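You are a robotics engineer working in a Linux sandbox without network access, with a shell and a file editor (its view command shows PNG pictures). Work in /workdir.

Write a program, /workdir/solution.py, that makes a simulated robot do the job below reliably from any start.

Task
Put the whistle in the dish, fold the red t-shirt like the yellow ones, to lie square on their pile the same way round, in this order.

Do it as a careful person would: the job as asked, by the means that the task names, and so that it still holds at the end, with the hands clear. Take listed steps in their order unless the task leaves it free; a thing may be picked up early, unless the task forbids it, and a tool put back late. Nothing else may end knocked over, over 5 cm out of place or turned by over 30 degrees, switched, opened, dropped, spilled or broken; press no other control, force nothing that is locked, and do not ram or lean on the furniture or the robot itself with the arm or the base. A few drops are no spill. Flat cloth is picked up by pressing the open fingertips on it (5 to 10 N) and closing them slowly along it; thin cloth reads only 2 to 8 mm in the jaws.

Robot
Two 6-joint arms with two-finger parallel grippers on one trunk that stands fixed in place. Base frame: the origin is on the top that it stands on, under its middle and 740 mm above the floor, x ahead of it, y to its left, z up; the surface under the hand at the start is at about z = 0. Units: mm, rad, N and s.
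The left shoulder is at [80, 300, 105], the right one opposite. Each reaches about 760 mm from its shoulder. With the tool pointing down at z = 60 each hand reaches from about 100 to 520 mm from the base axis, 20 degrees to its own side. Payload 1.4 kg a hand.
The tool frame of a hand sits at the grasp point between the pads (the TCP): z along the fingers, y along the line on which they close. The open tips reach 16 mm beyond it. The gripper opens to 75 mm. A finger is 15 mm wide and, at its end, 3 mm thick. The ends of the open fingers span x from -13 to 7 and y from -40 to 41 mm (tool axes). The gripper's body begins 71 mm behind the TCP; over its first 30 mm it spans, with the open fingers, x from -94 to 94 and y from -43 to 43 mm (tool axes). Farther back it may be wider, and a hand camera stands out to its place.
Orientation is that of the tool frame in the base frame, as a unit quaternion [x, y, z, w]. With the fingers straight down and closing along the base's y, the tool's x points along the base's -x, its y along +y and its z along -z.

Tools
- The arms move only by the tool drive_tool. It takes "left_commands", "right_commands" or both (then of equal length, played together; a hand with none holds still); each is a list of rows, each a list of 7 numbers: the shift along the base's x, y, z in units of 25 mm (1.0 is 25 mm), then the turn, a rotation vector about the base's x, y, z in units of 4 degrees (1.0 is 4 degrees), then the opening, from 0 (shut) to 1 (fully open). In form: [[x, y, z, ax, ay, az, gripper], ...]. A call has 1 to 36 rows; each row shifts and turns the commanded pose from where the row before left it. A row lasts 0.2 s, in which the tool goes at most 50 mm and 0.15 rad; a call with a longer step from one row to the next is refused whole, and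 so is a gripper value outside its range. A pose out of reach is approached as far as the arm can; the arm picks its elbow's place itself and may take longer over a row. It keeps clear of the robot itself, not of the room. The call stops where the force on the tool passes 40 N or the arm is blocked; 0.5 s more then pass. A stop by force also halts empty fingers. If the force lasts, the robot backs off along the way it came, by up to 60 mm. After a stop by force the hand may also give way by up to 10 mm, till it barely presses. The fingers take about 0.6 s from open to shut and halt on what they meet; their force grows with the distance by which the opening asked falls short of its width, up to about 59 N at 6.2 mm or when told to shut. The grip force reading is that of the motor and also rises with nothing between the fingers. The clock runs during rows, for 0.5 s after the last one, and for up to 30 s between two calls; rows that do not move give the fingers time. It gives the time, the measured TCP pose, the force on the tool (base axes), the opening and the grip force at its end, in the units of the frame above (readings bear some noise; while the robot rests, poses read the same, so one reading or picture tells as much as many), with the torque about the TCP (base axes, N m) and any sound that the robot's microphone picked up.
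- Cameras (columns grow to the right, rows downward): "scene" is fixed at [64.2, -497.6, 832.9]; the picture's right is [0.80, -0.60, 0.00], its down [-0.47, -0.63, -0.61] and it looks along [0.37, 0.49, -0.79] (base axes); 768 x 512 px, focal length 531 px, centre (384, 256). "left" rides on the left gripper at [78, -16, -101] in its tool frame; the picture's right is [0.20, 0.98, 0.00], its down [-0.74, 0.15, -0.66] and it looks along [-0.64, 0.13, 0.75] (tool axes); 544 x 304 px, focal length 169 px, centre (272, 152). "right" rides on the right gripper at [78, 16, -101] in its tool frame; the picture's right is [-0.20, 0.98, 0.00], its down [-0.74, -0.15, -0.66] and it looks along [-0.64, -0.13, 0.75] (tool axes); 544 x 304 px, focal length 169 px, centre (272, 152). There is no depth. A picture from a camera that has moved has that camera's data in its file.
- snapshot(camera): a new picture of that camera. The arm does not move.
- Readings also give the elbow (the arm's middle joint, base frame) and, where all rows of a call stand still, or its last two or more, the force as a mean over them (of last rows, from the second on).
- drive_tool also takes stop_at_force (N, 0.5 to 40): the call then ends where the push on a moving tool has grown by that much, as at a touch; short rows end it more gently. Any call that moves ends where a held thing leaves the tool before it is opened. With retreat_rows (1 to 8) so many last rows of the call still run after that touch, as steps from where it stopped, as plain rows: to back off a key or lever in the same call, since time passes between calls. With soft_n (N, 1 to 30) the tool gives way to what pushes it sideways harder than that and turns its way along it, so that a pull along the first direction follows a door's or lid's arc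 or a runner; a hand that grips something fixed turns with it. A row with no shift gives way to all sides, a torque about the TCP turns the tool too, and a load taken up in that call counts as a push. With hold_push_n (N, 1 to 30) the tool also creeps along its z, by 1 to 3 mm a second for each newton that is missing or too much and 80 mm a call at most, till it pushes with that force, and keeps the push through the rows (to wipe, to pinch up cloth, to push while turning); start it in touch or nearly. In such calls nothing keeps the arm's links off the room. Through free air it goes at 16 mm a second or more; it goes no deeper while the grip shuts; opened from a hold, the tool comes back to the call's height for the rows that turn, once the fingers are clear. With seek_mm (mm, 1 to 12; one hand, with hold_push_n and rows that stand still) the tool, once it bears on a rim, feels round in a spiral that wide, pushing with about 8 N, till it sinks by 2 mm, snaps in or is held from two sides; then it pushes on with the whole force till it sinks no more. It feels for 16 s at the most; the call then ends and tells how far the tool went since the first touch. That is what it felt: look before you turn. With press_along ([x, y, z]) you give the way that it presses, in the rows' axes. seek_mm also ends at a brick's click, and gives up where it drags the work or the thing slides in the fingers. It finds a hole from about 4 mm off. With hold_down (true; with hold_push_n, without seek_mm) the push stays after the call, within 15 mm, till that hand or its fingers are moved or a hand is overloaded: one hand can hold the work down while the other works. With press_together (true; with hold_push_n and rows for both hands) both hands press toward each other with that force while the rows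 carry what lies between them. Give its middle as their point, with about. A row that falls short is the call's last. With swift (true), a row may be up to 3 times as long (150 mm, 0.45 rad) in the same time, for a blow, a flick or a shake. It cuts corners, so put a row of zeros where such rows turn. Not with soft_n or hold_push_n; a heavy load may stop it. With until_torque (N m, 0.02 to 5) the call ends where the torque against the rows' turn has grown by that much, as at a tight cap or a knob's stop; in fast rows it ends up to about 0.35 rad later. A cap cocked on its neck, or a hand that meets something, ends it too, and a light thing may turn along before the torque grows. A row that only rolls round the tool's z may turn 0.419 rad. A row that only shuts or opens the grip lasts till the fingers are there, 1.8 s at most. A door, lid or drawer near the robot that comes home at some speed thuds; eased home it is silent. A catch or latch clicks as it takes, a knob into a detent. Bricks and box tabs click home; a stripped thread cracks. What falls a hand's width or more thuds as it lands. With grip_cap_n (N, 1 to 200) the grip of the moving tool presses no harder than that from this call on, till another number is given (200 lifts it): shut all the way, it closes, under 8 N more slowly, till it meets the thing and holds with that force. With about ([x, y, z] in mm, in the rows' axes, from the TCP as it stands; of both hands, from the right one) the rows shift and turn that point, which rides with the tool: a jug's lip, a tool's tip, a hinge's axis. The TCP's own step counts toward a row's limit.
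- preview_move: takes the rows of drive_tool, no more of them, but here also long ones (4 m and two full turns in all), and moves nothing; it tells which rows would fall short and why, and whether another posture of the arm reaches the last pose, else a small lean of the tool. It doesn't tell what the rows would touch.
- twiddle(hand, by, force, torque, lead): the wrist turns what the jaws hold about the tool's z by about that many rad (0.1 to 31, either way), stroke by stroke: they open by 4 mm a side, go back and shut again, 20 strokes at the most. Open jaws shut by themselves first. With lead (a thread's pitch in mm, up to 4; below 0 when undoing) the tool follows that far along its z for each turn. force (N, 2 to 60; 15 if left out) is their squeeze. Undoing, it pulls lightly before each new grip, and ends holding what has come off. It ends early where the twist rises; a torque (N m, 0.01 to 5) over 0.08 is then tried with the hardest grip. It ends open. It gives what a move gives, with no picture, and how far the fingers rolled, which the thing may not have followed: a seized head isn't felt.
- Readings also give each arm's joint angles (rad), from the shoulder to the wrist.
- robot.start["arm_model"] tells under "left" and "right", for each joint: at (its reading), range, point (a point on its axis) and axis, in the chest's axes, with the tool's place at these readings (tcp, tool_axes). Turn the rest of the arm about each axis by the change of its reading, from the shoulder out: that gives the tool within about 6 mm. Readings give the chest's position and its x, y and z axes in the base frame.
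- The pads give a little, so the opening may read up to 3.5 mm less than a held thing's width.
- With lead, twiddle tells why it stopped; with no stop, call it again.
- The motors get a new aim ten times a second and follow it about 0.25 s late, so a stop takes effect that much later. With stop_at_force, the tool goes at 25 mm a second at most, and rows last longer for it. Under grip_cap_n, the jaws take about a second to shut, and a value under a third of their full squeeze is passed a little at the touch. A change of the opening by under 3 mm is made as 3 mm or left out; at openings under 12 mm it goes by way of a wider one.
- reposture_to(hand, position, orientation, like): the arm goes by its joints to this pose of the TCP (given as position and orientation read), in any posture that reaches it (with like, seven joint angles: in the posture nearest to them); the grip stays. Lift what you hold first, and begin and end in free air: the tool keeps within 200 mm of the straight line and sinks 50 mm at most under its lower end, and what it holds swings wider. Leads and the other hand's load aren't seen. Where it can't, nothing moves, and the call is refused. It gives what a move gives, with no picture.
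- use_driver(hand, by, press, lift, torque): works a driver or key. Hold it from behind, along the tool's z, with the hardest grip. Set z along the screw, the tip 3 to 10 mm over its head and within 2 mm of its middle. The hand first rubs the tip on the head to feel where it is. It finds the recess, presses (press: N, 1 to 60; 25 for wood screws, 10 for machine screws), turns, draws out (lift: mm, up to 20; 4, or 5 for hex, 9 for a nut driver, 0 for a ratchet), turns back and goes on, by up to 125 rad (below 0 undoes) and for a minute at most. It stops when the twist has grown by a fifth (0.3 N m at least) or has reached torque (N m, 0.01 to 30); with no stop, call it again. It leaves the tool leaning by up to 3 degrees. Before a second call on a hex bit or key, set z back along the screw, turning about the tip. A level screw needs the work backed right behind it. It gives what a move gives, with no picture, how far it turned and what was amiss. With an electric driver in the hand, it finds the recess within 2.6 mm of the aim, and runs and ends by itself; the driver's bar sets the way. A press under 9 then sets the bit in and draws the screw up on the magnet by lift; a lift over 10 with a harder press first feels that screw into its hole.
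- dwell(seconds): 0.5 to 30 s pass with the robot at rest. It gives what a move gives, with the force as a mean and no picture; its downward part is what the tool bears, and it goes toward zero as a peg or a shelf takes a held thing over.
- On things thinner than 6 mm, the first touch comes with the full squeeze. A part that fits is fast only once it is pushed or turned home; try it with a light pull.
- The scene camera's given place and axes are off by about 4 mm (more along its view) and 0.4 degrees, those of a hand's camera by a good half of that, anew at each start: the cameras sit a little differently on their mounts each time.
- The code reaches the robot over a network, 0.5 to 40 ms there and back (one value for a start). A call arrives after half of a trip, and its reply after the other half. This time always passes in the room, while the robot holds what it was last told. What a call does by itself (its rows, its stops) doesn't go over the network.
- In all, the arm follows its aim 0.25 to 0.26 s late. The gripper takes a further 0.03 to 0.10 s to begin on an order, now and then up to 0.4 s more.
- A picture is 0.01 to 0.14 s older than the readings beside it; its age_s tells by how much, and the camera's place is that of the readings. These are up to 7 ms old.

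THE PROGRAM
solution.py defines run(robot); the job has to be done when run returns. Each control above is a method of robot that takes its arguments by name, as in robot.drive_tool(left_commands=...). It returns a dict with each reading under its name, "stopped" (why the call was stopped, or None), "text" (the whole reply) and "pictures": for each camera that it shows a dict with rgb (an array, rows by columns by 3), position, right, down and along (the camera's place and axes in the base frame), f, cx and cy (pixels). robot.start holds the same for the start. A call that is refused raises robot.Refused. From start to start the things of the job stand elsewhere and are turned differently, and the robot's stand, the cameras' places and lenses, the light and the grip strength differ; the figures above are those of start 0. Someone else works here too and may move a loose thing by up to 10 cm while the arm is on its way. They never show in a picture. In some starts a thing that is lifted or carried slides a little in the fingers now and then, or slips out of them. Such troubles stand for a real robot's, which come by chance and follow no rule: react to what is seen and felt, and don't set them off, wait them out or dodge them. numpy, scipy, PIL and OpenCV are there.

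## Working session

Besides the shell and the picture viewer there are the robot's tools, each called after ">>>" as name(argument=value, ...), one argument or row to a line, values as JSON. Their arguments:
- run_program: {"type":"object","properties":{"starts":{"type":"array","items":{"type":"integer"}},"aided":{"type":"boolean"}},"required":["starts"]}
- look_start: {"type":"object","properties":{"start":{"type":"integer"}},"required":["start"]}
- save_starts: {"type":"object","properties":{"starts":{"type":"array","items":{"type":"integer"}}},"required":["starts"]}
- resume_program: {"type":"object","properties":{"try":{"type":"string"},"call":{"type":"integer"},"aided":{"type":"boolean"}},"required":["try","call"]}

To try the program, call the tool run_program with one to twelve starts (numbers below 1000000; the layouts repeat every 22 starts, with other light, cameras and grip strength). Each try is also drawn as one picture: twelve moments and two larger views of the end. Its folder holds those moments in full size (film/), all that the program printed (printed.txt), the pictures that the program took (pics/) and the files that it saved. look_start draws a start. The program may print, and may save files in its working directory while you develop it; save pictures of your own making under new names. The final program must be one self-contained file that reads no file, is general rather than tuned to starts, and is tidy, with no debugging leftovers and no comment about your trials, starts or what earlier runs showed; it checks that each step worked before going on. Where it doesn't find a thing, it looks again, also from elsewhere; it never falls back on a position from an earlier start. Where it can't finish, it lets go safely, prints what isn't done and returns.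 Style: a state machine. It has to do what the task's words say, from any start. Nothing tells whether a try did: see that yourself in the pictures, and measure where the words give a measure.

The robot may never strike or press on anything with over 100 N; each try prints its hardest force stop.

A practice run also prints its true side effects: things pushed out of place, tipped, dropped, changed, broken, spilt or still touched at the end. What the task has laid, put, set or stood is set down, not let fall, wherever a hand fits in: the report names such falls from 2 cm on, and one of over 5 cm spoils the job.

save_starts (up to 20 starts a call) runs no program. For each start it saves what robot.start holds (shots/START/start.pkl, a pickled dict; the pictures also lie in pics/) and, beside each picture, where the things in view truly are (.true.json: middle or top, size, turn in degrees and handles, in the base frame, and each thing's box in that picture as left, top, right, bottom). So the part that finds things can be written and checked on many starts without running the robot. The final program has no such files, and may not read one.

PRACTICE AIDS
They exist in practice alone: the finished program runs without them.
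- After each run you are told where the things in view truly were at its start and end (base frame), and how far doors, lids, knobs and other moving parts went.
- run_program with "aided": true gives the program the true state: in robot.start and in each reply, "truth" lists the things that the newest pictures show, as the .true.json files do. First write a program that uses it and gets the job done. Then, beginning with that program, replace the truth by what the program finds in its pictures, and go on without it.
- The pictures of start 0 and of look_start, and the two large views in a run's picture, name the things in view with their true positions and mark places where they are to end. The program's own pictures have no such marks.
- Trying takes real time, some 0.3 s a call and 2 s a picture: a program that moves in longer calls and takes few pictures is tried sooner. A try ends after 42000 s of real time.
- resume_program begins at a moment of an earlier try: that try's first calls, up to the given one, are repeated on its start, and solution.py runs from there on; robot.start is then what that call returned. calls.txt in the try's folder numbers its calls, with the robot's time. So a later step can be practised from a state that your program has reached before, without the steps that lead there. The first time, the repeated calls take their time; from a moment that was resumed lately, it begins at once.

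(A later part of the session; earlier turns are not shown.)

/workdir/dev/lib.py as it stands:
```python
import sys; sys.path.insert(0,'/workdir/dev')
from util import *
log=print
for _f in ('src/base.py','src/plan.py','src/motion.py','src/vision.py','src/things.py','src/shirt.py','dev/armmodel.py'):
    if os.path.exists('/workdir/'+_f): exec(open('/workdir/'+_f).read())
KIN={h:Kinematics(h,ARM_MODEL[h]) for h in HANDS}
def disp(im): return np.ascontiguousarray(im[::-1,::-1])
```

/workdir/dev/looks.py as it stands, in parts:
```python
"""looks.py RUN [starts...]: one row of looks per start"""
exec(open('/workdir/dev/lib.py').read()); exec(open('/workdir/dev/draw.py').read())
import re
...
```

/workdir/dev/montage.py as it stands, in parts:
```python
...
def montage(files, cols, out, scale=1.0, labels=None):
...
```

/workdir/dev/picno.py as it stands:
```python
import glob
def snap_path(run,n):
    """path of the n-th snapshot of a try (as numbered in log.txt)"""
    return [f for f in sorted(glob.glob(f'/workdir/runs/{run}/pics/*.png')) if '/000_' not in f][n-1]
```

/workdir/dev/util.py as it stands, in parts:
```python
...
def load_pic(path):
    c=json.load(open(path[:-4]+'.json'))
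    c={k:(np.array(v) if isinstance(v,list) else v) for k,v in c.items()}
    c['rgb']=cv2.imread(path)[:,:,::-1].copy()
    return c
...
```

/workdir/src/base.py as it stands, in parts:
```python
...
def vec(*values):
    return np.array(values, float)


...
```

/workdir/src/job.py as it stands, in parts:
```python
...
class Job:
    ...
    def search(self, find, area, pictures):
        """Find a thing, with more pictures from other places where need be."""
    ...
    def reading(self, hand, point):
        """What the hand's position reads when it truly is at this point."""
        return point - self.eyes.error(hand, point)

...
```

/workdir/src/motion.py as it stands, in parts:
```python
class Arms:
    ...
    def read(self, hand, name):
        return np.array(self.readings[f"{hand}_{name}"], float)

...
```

View /workdir/dev/m0.png

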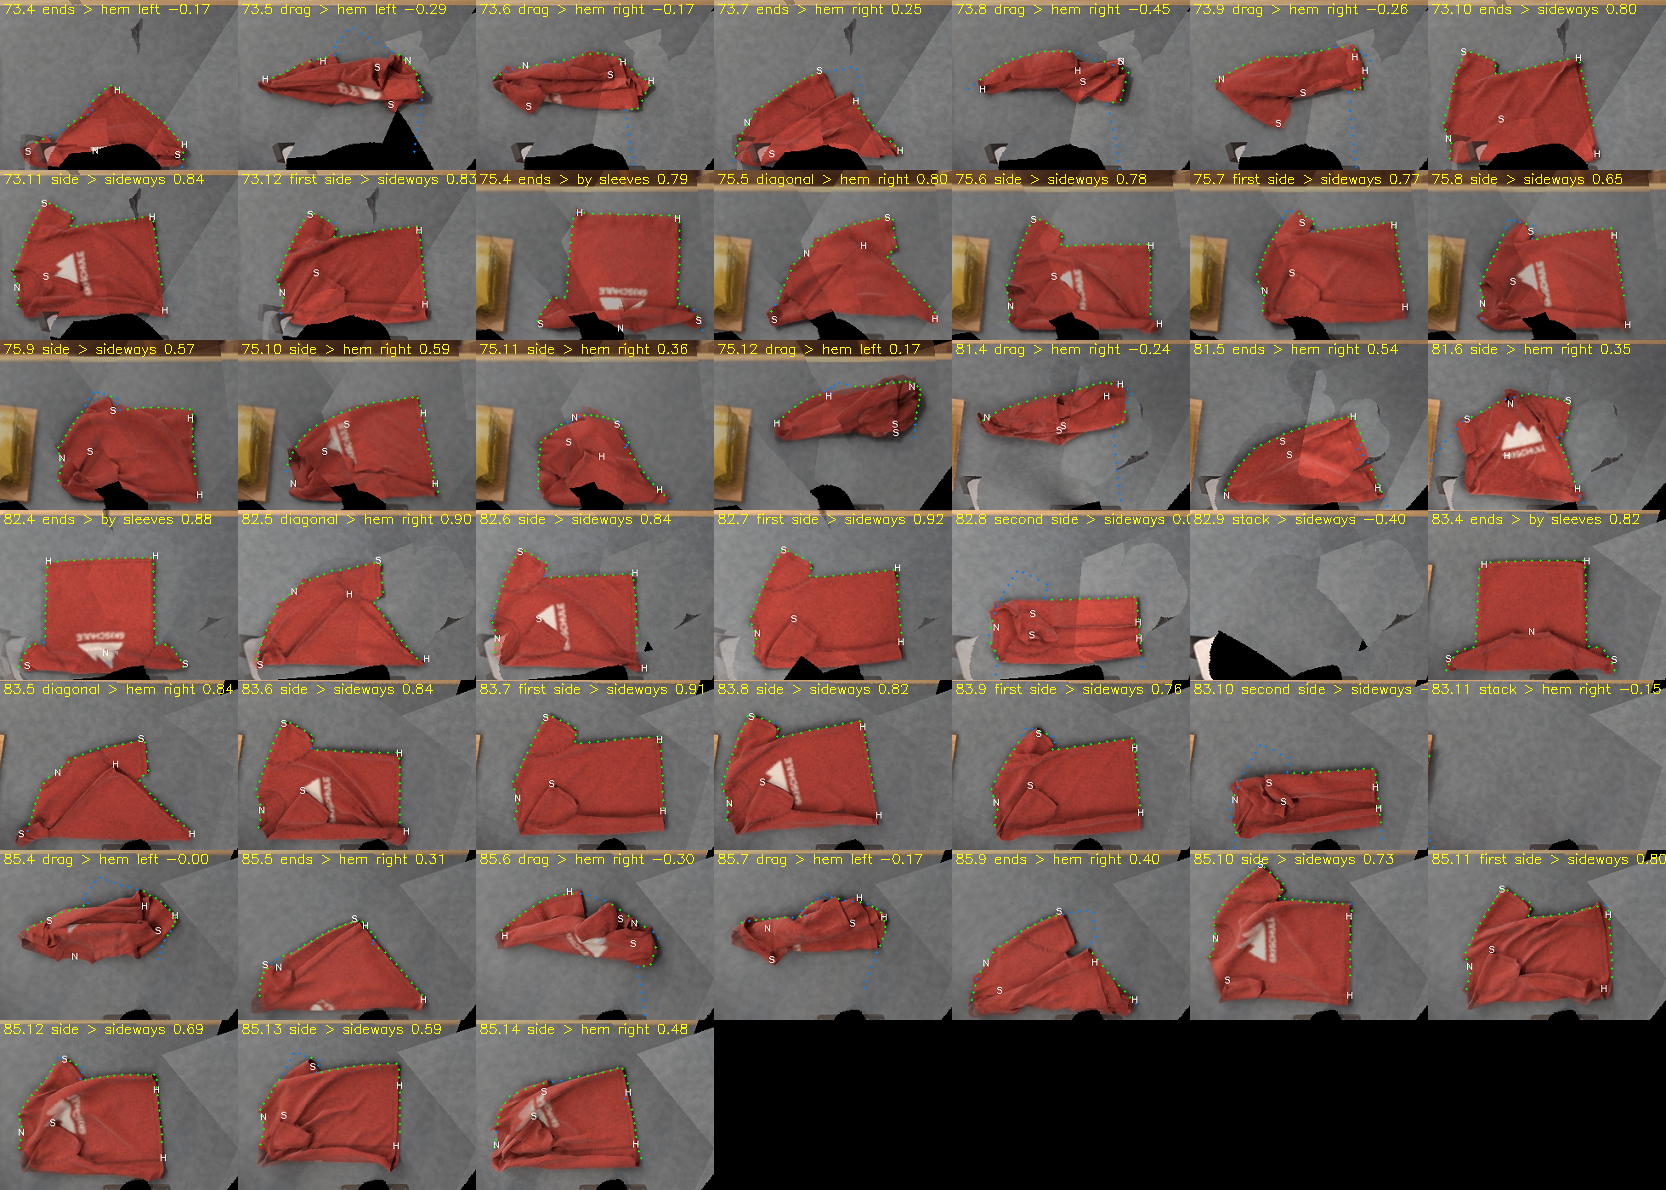

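```bash
cd /workdir; cat > dev/stackpics.py <<'E'
"""stackpics.py RUN starts: scene crops round the pile and hand views during the last stack"""
exec(open('/workdir/dev/lib.py').read())
from picno import snap_path
import re
run=sys.argv[1]; rows=[]
for s in sys.argv[2:]:
    d=f'{run}_start{s}'; L=open(f'/workdir/runs/{d}/log.txt').read(); L=L[L.rindex('STATE stack'):]
    snaps=re.findall(r'snap (\d+) (\w+)',L); ims=[]
    sc=[n for n,c in snaps if c=='scene'][:4]
    m=re.search(r'pile <(\d+),(\d+)',open(f'/workdir/runs/{d}/log.txt').read()); c3=vec(float(m[1]),float(m[2])-10,120)
    for n in sc:
        c=load_pic(snap_path(d,int(n))); R=np.array([c['right'],c['down'],c['along']]); l=R@(c3-np.array(c['position'])); u,v=(l[:2]/l[2]*c['f']+(c['cx'],c['cy'])).astype(int)
        im=np.pad(c['rgb'],((150,150),(150,150),(0,0)))[v+30:v+250,u+35:u+265,::-1]; ims.append(cv2.resize(im,(318,304),interpolation=cv2.INTER_CUBIC))
    n=[n for n,c in snaps if c=='left'][-1]
    ims.append(load_pic(snap_path(d,int(n)))['rgb'][:,122:422,::-1][::-1,::-1]); ims+= [np.zeros_like(ims[0])]*(5-len(ims))
    rows.append(np.hstack(ims))
w=max(r.shape[1] for r in rows); cv2.imwrite('/workdir/dev/m0.png',np.vstack([np.pad(r,((0,0),(0,w-r.shape[1]),(0,0))) for r in rows]))
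E
python3 dev/stackpics.py 039 71 72 82 83; for s in 72 82 83; do tac runs/039_start$s/log.txt | sed '/STATE stack/q' | tac | grep -v "snap.*\(left\|right\)" | cut -c1-150 | head -18; done;  grep -B6 -A2 "TROUBLE" runs/039_start71/log.txt | cut -c1-250
```

```text
STATE stack
stack [[149,-61,0],[294,-54,0]] 396 1.03
[127] w1076 t200.4 | l [132, -54, 94] F[1, 0, 1] w41.0 g0 | r [312, -43, 92] F[1, -1, 1] w41.4 g0 
  aim left [-0,-3,0] wrong 0 1737
  aim right [-4,-8,0] wrong 0 4025
[130] w1086 t202.8 | l [134, -58, 26] F[1, 1, 8] w41.0 g0 | r [309, -50, 25] F[0, 1, 1] w41.4 g0 
[131] w1126 t206.7 | l [139, -73, 26] F[-2, 3, 6] w3.2 g12 | r [301, -60, 22] F[1, 3, 7] w4.0 g16 
[132] w1141 t208.1 | l [144, -77, 58] F[0, 0, -1] w3.2 g12 | r [293, -73, 60] F[-2, 0, -2] w4.0 g16 
[133] w1172 t211.2 | l [162, -181, 489] F[1, -2, 1] w3.2 g12 | r [311, -163, 485] F[0, 0, 1] w3.6 g15 
[134] w1221 t216.9 | l [245, 323, 484] F[0, 2, 1] w3.2 g12 | r [255, 190, 473] F[1, 0, -1] w3.2 g13 
[135] w1228 t217.9 | l [245, 324, 484] F[0, 1, 1] w3.2 g12 | r [255, 190, 473] F[1, 0, -1] w3.2 g14 
[136] snap 51 scene {own_corners:[[188,213,80],[221,316,77],[259,274,365],[219,268,358]] neck:[289,258,455] lies_open:0.10 top_z:496}
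[139] w1257 t220.9 | l [463, 329, 258] F[0, 0, 0] w3.2 g12 | r [465, 183, 251] F[-3, -5, -3] w3.2 g13 
[140] snap 54 scene {own_corners:[[199,171,57],[241,328,67],[466,261,130],[441,253,122]] neck:[507,256,227] lies_open:0.34 top_z:263}
[143] w1285 t223.6 | l [229, 328, 96] F[1, 0, 1] w3.2 g12 | r [232, 184, 99] F[-1, -2, 0] w3.2 g13 
[144] snap 57 scene {own_corners:[[195,161,45],[223,336,59],[338,256,67],[342,255,55]] neck:[253,268,104] lies_open:0.27 top_z:109}
[147] w1311 t225.8 | l [220, 326, 178] F[0, 0, -1] w22.3 g0 | r [223, 163, 163] F[-2, -2, -2] w22.3 g0 
STATE inspect
STATE stack
stack [[147,-60,0],[294,-57,0]] 399 1.10
[143] w1116 t211.1 | l [135, -54, 92] F[-1, 0, 0] w41.2 g0 | r [316, -50, 87] F[1, 0, 1] w41.6 g0 
  aim left [-1,-2,0] wrong 0 2123
  aim right [-4,4,0] wrong 0 4176
[146] w1126 t213.5 | l [132, -50, 24] F[1, -1, 2] w41.2 g0 | r [314, -42, 29] F[1, 1, 0] w41.6 g0 
[147] w1162 t217.5 | l [137, -66, 22] F[0, 3, 6] w2.6 g14 | r [307, -51, 22] F[1, 3, 9] w2.6 g8 
[148] w1177 t219.0 | l [146, -76, 59] F[-1, 0, 0] w2.6 g13 | r [296, -82, 60] F[0, -1, 0] w2.6 g8 
[149] w1207 t222.6 | l [152, -176, 486] F[-1, 1, -3] w2.6 g14 | r [308, -168, 491] F[1, 0, 2] w2.6 g7 
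[150] w1248 t228.0 | l [239, 316, 487] F[0, 0, 0] w2.6 g13 | r [248, 168, 486] F[1, 1, 2] w2.6 g7 
[151] w1254 t229.1 | l [239, 316, 487] F[0, 0, 1] w2.6 g12 | r [248, 168, 486] F[0, 0, 1] w2.6 g7 
[152] snap 63 scene {own_corners:[[186,188,63],[238,313,77],[187,322,365],[257,167,327]] neck:[288,248,451] lies_open:0.11 top_z:493}
[155] w1277 t232.2 | l [460, 322, 261] F[-1, -1, 0] w2.6 g13 | r [462, 167, 256] F[-2, -2, -1] w2.6 g8 
[156] snap 66 scene {own_corners:[[213,202,54],[251,388,3],[393,271,135],[440,148,97]] neck:[505,244,215] lies_open:0.36 top_z:254}
[159] w1306 t234.9 | l [225, 316, 97] F[0, 0, 0] w2.6 g13 | r [231, 162, 93] F[0, 0, 0] w2.6 g8 
[160] snap 69 scene {own_corners:[[205,202,53],[249,387,3],[330,286,66],[354,125,31]] neck:[241,246,97] lies_open:0.29 top_z:103}
[163] w1332 t237.2 | l [217, 316, 178] F[-1, -1, -2] w22.8 g0 | r [216, 144, 161] F[-1, 0, -2] w22.8 g0 
STATE inspect
STATE stack
stack [[136,-74,0],[270,-64,0]] 391 1.16
[167] w1331 t265.0 | l [120, -68, 89] F[0, -1, 1] w41.1 g0 | r [294, -49, 91] F[-1, -2, 0] w41.3 g0 
  aim left [-2,2,0] wrong 0 2072
  aim right [-4,-3,0] wrong 0 4167
[170] w1340 t267.4 | l [124, -63, 25] F[-1, 0, 4] w41.1 g0 | r [289, -51, 26] F[1, 1, 1] w41.3 g0 
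[171] w1370 t271.3 | l [130, -78, 25] F[-1, 5, 6] w3.6 g16 | r [286, -58, 21] F[2, 3, 7] w2.6 g13 
[172] w1379 t272.4 | l [136, -87, 54] F[-1, 0, -1] w3.4 g16 | r [270, -84, 63] F[-2, 0, -1] w2.6 g12 
[173] w1405 t275.7 | l [144, -182, 475] F[-1, 3, -4] w3.4 g15 | r [297, -166, 483] F[0, -2, -1] w2.6 g13 
[174] w1442 t281.1 | l [262, 282, 482] F[0, 2, 1] w3.4 g14 | r [259, 158, 469] F[1, 3, 4] w2.6 g13 
[175] w1447 t282.1 | l [261, 282, 482] F[1, 1, 0] w3.4 g14 | r [259, 159, 468] F[1, 2, 2] w2.6 g13 
[176] snap 65 scene {own_corners:[[229,191,51],[232,309,75],[235,232,361],[220,142,295]] neck:[290,217,463] lies_open:0.10 top_z:497}
[179] w1467 t284.8 | l [484, 251, 255] F[-1, 0, -1] w3.1 g14 | r [470, 120, 255] F[0, 1, 1] w2.6 g12 
[180] snap 68 scene {own_corners:[[228,174,51],[245,293,57],[431,176,136],[407,91,91]] neck:[513,179,229] lies_open:0.35 top_z:261}
[183] w1491 t287.4 | l [248, 284, 97] F[1, 0, 1] w3.1 g14 | r [237, 155, 103] F[2, 2, 1] w2.6 g13 
[184] snap 71 scene {own_corners:[[226,177,51],[243,297,54],[340,184,74],[339,106,20]] neck:[270,221,88] lies_open:0.27 top_z:104}
[187] w1511 t289.6 | l [238, 288, 177] F[1, 0, 0] w22.1 g0 | r [229, 137, 163] F[-1, 0, -1] w22.6 g0 
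STATE inspect
[137] snap 55 left 
  aim left [4,1,0] wrong 0 3790
[138] snap 56 right 
  aim right [2,4,0] wrong 0 4152
[139] w1120 t205.0 | l [155, -33, 30] F[-2, 3, 8] w41.8 g0 | r [310, -41, 28] F[0, 0, 1] w41.6 g0 
[140] w1148 t208.2 | l [157, -41, 29] F[0, 0, 2] w31.5 g0 | r [310, -42, 20] F[0, -2, 0] w21.0 g0 stopped in row 14 (left hand): the force on the tool passed its limit at 40 N (the readings are from after the stop); the commanded pose is now the meas
TROUBLE stopped in row 14 (left hand): the force on the tool passed its limit at 40 N (the readings are from after the stop); the commanded pose is now the measured one
[141] w1166 t210.1 | l [158, -25, 106] F[-1, 1, 0] w34.4 g0  stops so far: 1, the hardest at 40 N
[142] w1183 t212.2 | r [322, -45, 99] F[0, 0, -1] w34.0 g0  stops so far: 1, the hardest at 40 N
```

View /workdir/dev/m0.png

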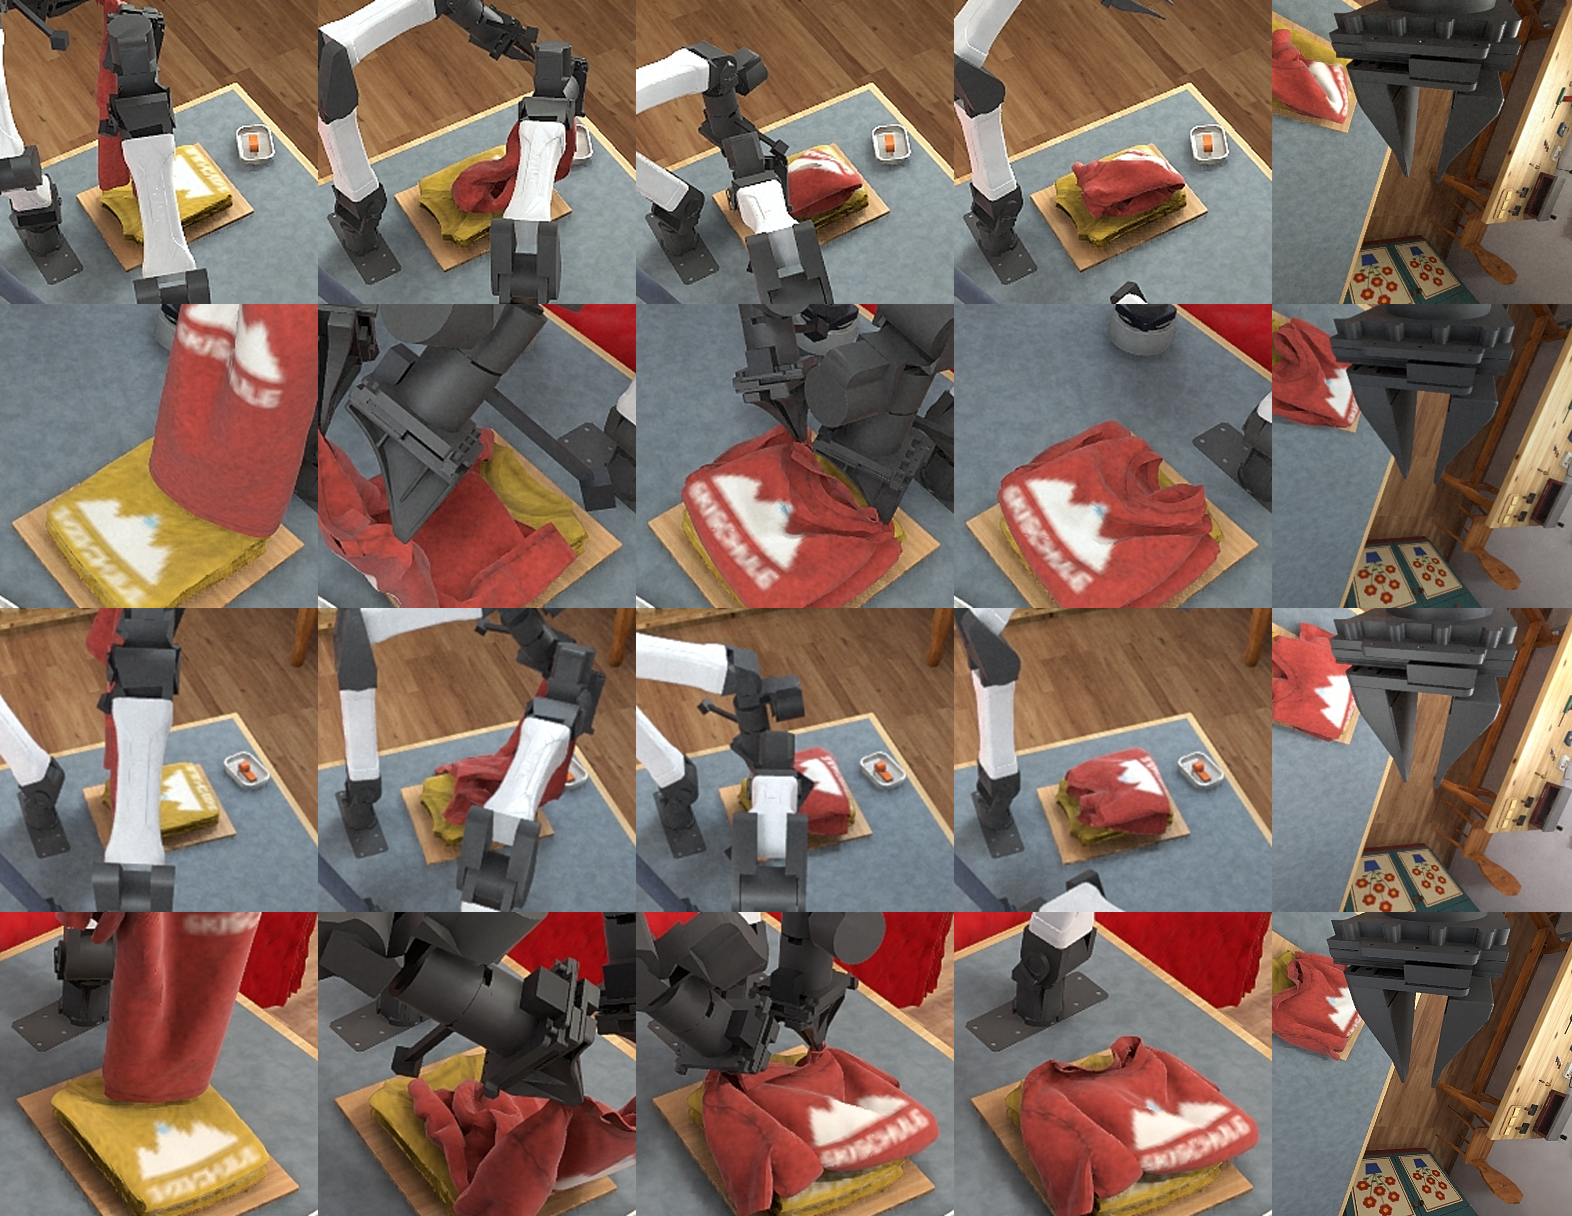

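```bash
cd /workdir; cat dev/exp7lib.py | cut -c1-220; for r in 030 031 032 033 034 035 036; do echo "== $r: $(sed -n '/^def run/,$p' runs/${r}_start4/solution.py | tail -n +2 | cut -c1-170 | head -7)"; done; python3 - <<'E'
exec(open('/workdir/dev/lib.py').read())
ims=[]
for r in range(30,37):
    fs=sorted(glob.glob(f'/workdir/runs/{r:03d}_start4/pics/*scene.png'))
    for f in fs[-2:]:
        im=cv2.imread(f)[130:400,170:560]; cv2.putText(im,f'{r} {f[-13:-10]}',(3,14),0,.5,(0,255,255),1); ims.append(im)
montage(ims,4,'/workdir/dev/m0.png')
E
```

```text
PARK={'left':vec(1.0,-.3,1.0,1.3,0,0),'right':vec(-1.0,-.3,1.0,1.3,0,0)}
def setup(robot):
    robot=Traced(robot); A=Arms(robot)
    A.plan.blocks=[Block(vec(289,207,0),0.,vec(120,100),55.)]
    return robot,A
def park(A,hands=HANDS):
    A.move({h:Pose(*A.kin[h].forward(PARK[h]),.5) for h in hands},pace=A.QUICK,by_joints=True)
def report(A,stops):
    for s in stops[::3]:
        q={h:A.kin[h].inverse(*p[:2])[0] for h,p in s.items()}; B={h:A.kin[h].balls(q[h]) for h in q}
        log('  ',*[f"{s[h].position.round()} z{s[h].axes[:,2].round(2)} q{q[h][[0,3,4,5]].round(1)} c{A.plan.clearance(B[h]):.0f}" for h in s],round(gap(B['left'],A.plan.RADII,B['right'],A.plan.RADII)) if len(s)==2 else 
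def air_fold(A,spots,down,pile,L=393,s0=-55,s1=-82,verbose=False):
    e=heading(pile.yaw); n=heading(pile.yaw+np.pi/2)
    d=spots['left'].point-spots['right'].point; a0=bearing(d); w=norm(d)/2+3; tw=wrap(bearing(n)-a0); c0=(spots['left'].point+spots['right'].point)/2
    G,cost=A.plan.grasps(spots,{h:(pile.centre+k*n*w,tw) for h,k in (('left',1),('right',-1))}); log('grasp cost',cost); report(A,[{h:g.pose for h,g in G.items()}])
    def both(c,s,tip=vec(0,0,0),grip=0.):
        return {h:Pose(p,A.plan.easy(h,p,G[h].azimuth+tw*s,tip),grip) for h,p in (('left',c+heading(a0+tw*s)*w),('right',c-heading(a0+tw*s)*w))}
    def on(s,z): return pile.centre+s*e+(pile.top+z)*UP
    top=c0+down*110+UP*(L+pile.top+30); over=on(s0+70,L+35)
    up=[both(c0+(top-c0)*s+20*UP*(1-s),0) for s in (.1,.3,.5,.75,1)]
    go=[both(top+(over-top)*s,min(1,s*1.25)) for s in (.2,.4,.6,.8,1)]+[both(on(s0+30,L+30),1),both(on(s0,L+22),1)]
    out=[both(on(s0+10+215*s,L-5-205*s),1) for s in (0,.2,.4,.6,.8,1)]
    a=on(s0+225,L-210); b=on(s1,36)
    back=[both(a+(b-a)*s+25*UP*np.sin(np.pi*s),1,-n*.5*s) for s in (.2,.4,.6,.8,1)]
    off=[both(on(s1-25,36),1,-n*.5,.3),both(on(s1-35,70),1,-n*.3,.3),both(on(s1,150),1,grip=.3)]
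    T=A.plan.track({h:g.pose for h,g in G.items()},up+go+out+back+off)
    if verbose: report(A,T)
    A.hover(G,60)
    if len(A.take(G,5))<2: log('EMPTY'); return
    A.play(A.path(T[0],by_joints=True),slack=80); A.settle(HANDS); A.move(*T[1:5],pace=(45,.2),by_joints=True)
    A.move(*T[5:12],pace=(30,.2),by_joints=True); A.robot.dwell(seconds=.5); A.robot.snapshot(camera='scene')
    A.move(*T[12:18],pace=(35,.2),by_joints=True); A.robot.snapshot(camera='scene')
    A.move(*T[18:23],pace=(35,.2),by_joints=True); A.robot.snapshot(camera='scene')
    A.set_grip(HANDS,.3); A.move(*T[23:],pace=(25,.2),by_joints=True)
    park(A); A.robot.snapshot(camera='scene')
== 030:     robot,A=setup(robot)
    hem_over(A,(275,-358),(282,22))
    robot.dwell(seconds=.5)
== 031:     robot,A=setup(robot)
    air_fold(A,(203,52),(357,45),vec(0,-1,0),265,-110)
    robot.dwell(seconds=.5)
== 032:     robot,A=setup(robot)
    air_fold(A,(186,18),(384,10),vec(0,-1,0),245,-130)
    robot.dwell(seconds=.5)
== 033:     robot,A=setup(robot)
    air_fold(A,(186,18),(384,10),vec(0,-1,0),245,-130)
    robot.dwell(seconds=.5)
== 034:     robot,A=setup(robot)
    air_fold(A,(190,46),(384,10),vec(0,-1,0),245,-130,{'left':heading(np.array(-.9)),'right':vec(-1,0,0)})
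    robot.dwell(seconds=.5)
== 035:     robot,A=setup(robot)
    hang_lay(A,(390,-48),(388,-243),(289,207))
    robot.dwell(seconds=.5)
== 036:     robot,A=setup(robot)
    air_fold(A,{'left':Spot.edge((214,28),-1.3,.3,.5),'right':Spot.edge((352,22),-1.95,.3,.5)},vec(0,-1,0),Block(vec(289,207,0),.017,vec(115,95),50.),verbose=True)
    robot.dwell(seconds=.5)
```

View /workdir/dev/m0.png

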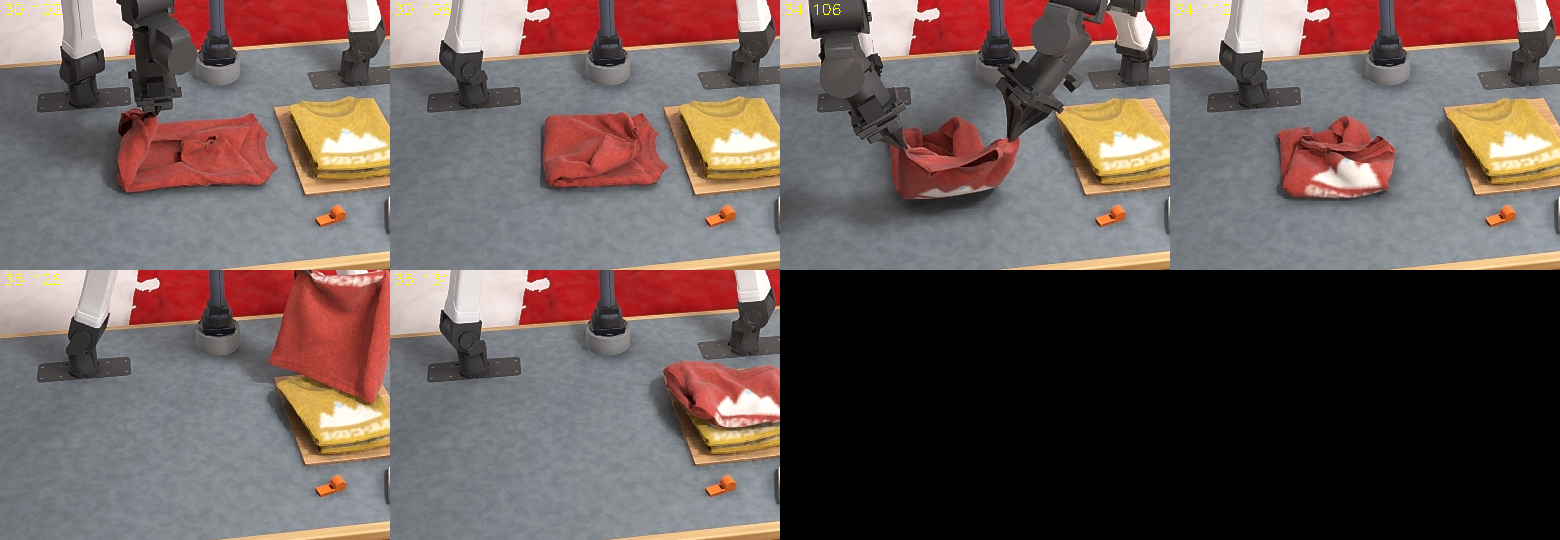

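```bash
cd /workdir; for s in 78 80; do grep -v "^\[.*snap\|^\[.*w[0-9]* t" runs/039_start$s/log.txt | head -12 | cut -c1-150; done; grep -h "^close" runs/039_start*/log.txt | cut -c7- | paste - - | cut -c1-130; tail -5 runs/039_start81/log.txt | cut -c1-150; cat dev/replay.py; python3 - <<'E'
exec(open('/workdir/dev/lib.py').read())
from picno import snap_path
import re
rows=[]
for s in (78,80):
    d=f'039_start{s}'; L=open(f'/workdir/runs/{d}/log.txt').read(); k=L.index('TROUBLE'); sn=re.findall(r'snap (\d+) (\w+)',L[:k])[-9:]
    rows.append(np.hstack([cv2.resize(load_pic(snap_path(d,int(n)))['rgb'][...,::-1],(544,304) if c!='scene' else (456,304)) for n,c in (sn[0],sn[1],sn[4])]))
cv2.imwrite('/workdir/dev/m0.png',np.vstack(rows))
E
```

```text
STATE survey
pile <277,210 8d 204x185> front 580
STATE find_whistle
TROUBLE a thing is not in sight
STATE find_whistle
TROUBLE a thing is not in sight
STATE find_whistle
TROUBLE a thing is not in sight
STATE find_whistle
TROUBLE a thing is not in sight
STATE find_whistle
TROUBLE a thing is not in sight
STATE survey
pile <284,211 0d 210x185> front 584
STATE find_whistle
whistle <463,249 -69d 59x20> dish <512,270 17d 101x73>
STATE pick_whistle
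close <463,249 -69d 59x20> <475,167 17d 47x21>
close <475,167 17d 47x21> <481,149 -67d 52x24>
close <481,149 -67d 52x24> <482,148 -63d 51x23>
STATE place_whistle
close <512,270 17d 101x73> <511,270 17d 97x71>
STATE find_whistle
TROUBLE a thing is not in sight
<499,146 87d 54x28> <507,152 -63d 55x23>	<507,152 -63d 55x23> <506,153 -63d 52x23>
<516,306 -84d 103x72> <516,302 -84d 100x72>	<433,11 66d 51x32> None
<465,141 -90d 100x72> <465,141 -90d 100x72>	<476,118 -90d 52x25> <479,116 -81d 54x22>
<504,285 67d 101x72> <507,286 66d 102x72>	<501,139 84d 51x22> <500,136 83d 55x22>
<519,259 -68d 102x73> <519,260 -68d 102x72>	<489,100 67d 53x25> <492,97 81d 55x21>
<501,300 -90d 102x70> <501,299 -90d 100x70>	<444,65 -90d 52x25> <445,65 -86d 53x25>
<464,231 -90d 105x75> <460,228 -90d 102x72>	<463,249 -69d 59x20> <475,167 17d 47x21>
<475,167 17d 47x21> <481,149 -67d 52x24>	<481,149 -67d 52x24> <482,148 -63d 51x23>
<512,270 17d 101x73> <511,270 17d 97x71>	<506,161 -90d 55x25> <514,166 -70d 56x23>
<522,300 -90d 102x72> <534,298 -90d 102x70>	<511,123 76d 55x24> <511,121 79d 52x23>
<521,301 -79d 104x73> <519,294 -79d 101x72>	<537,150 79d 57x25> <534,155 70d 56x22>
<490,71 86d 56x26> <487,72 74d 54x21>	<522,261 -90d 100x72> <520,259 -90d 100x72>
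<498,192 -74d 53x19> <497,192 -72d 54x23>	<506,332 -90d 102x75> <505,332 -90d 102x72>
[138] snap 66 left 
[139] snap 67 right 
LOOK 16 call 139 [side] hem right 0.35 area 87931 print 7294 hidden 0.02 trust [1,1,1]
STATE drag_out
TROUBLE a place is out of reach
exec(open('/workdir/dev/lib.py').read())
import time
class Fake:
    def __init__(s): s.start=dict(pickle.load(open('/workdir/shots/4/start.pkl','rb')))
    def snapshot(s,camera): return {'pictures':{camera:s.pic}}
def eyes():
    r=Fake(); return Eyes(Arms(r))
def feed(E,f,s):
    E.arms.robot.pic=load_pic(f); E.arms.readings=s; return E.picture(f[:-4].split('_')[-1])
def shots(run):
    fs=[f for f in sorted(glob.glob(f'/workdir/runs/{run}/pics/*.png')) if '000_' not in f]
    st=[json.load(open(f)) for f in sorted(glob.glob(f'/workdir/runs/{run}/state_*.json'))]
    return list(zip(fs[-len(st):],st))
```

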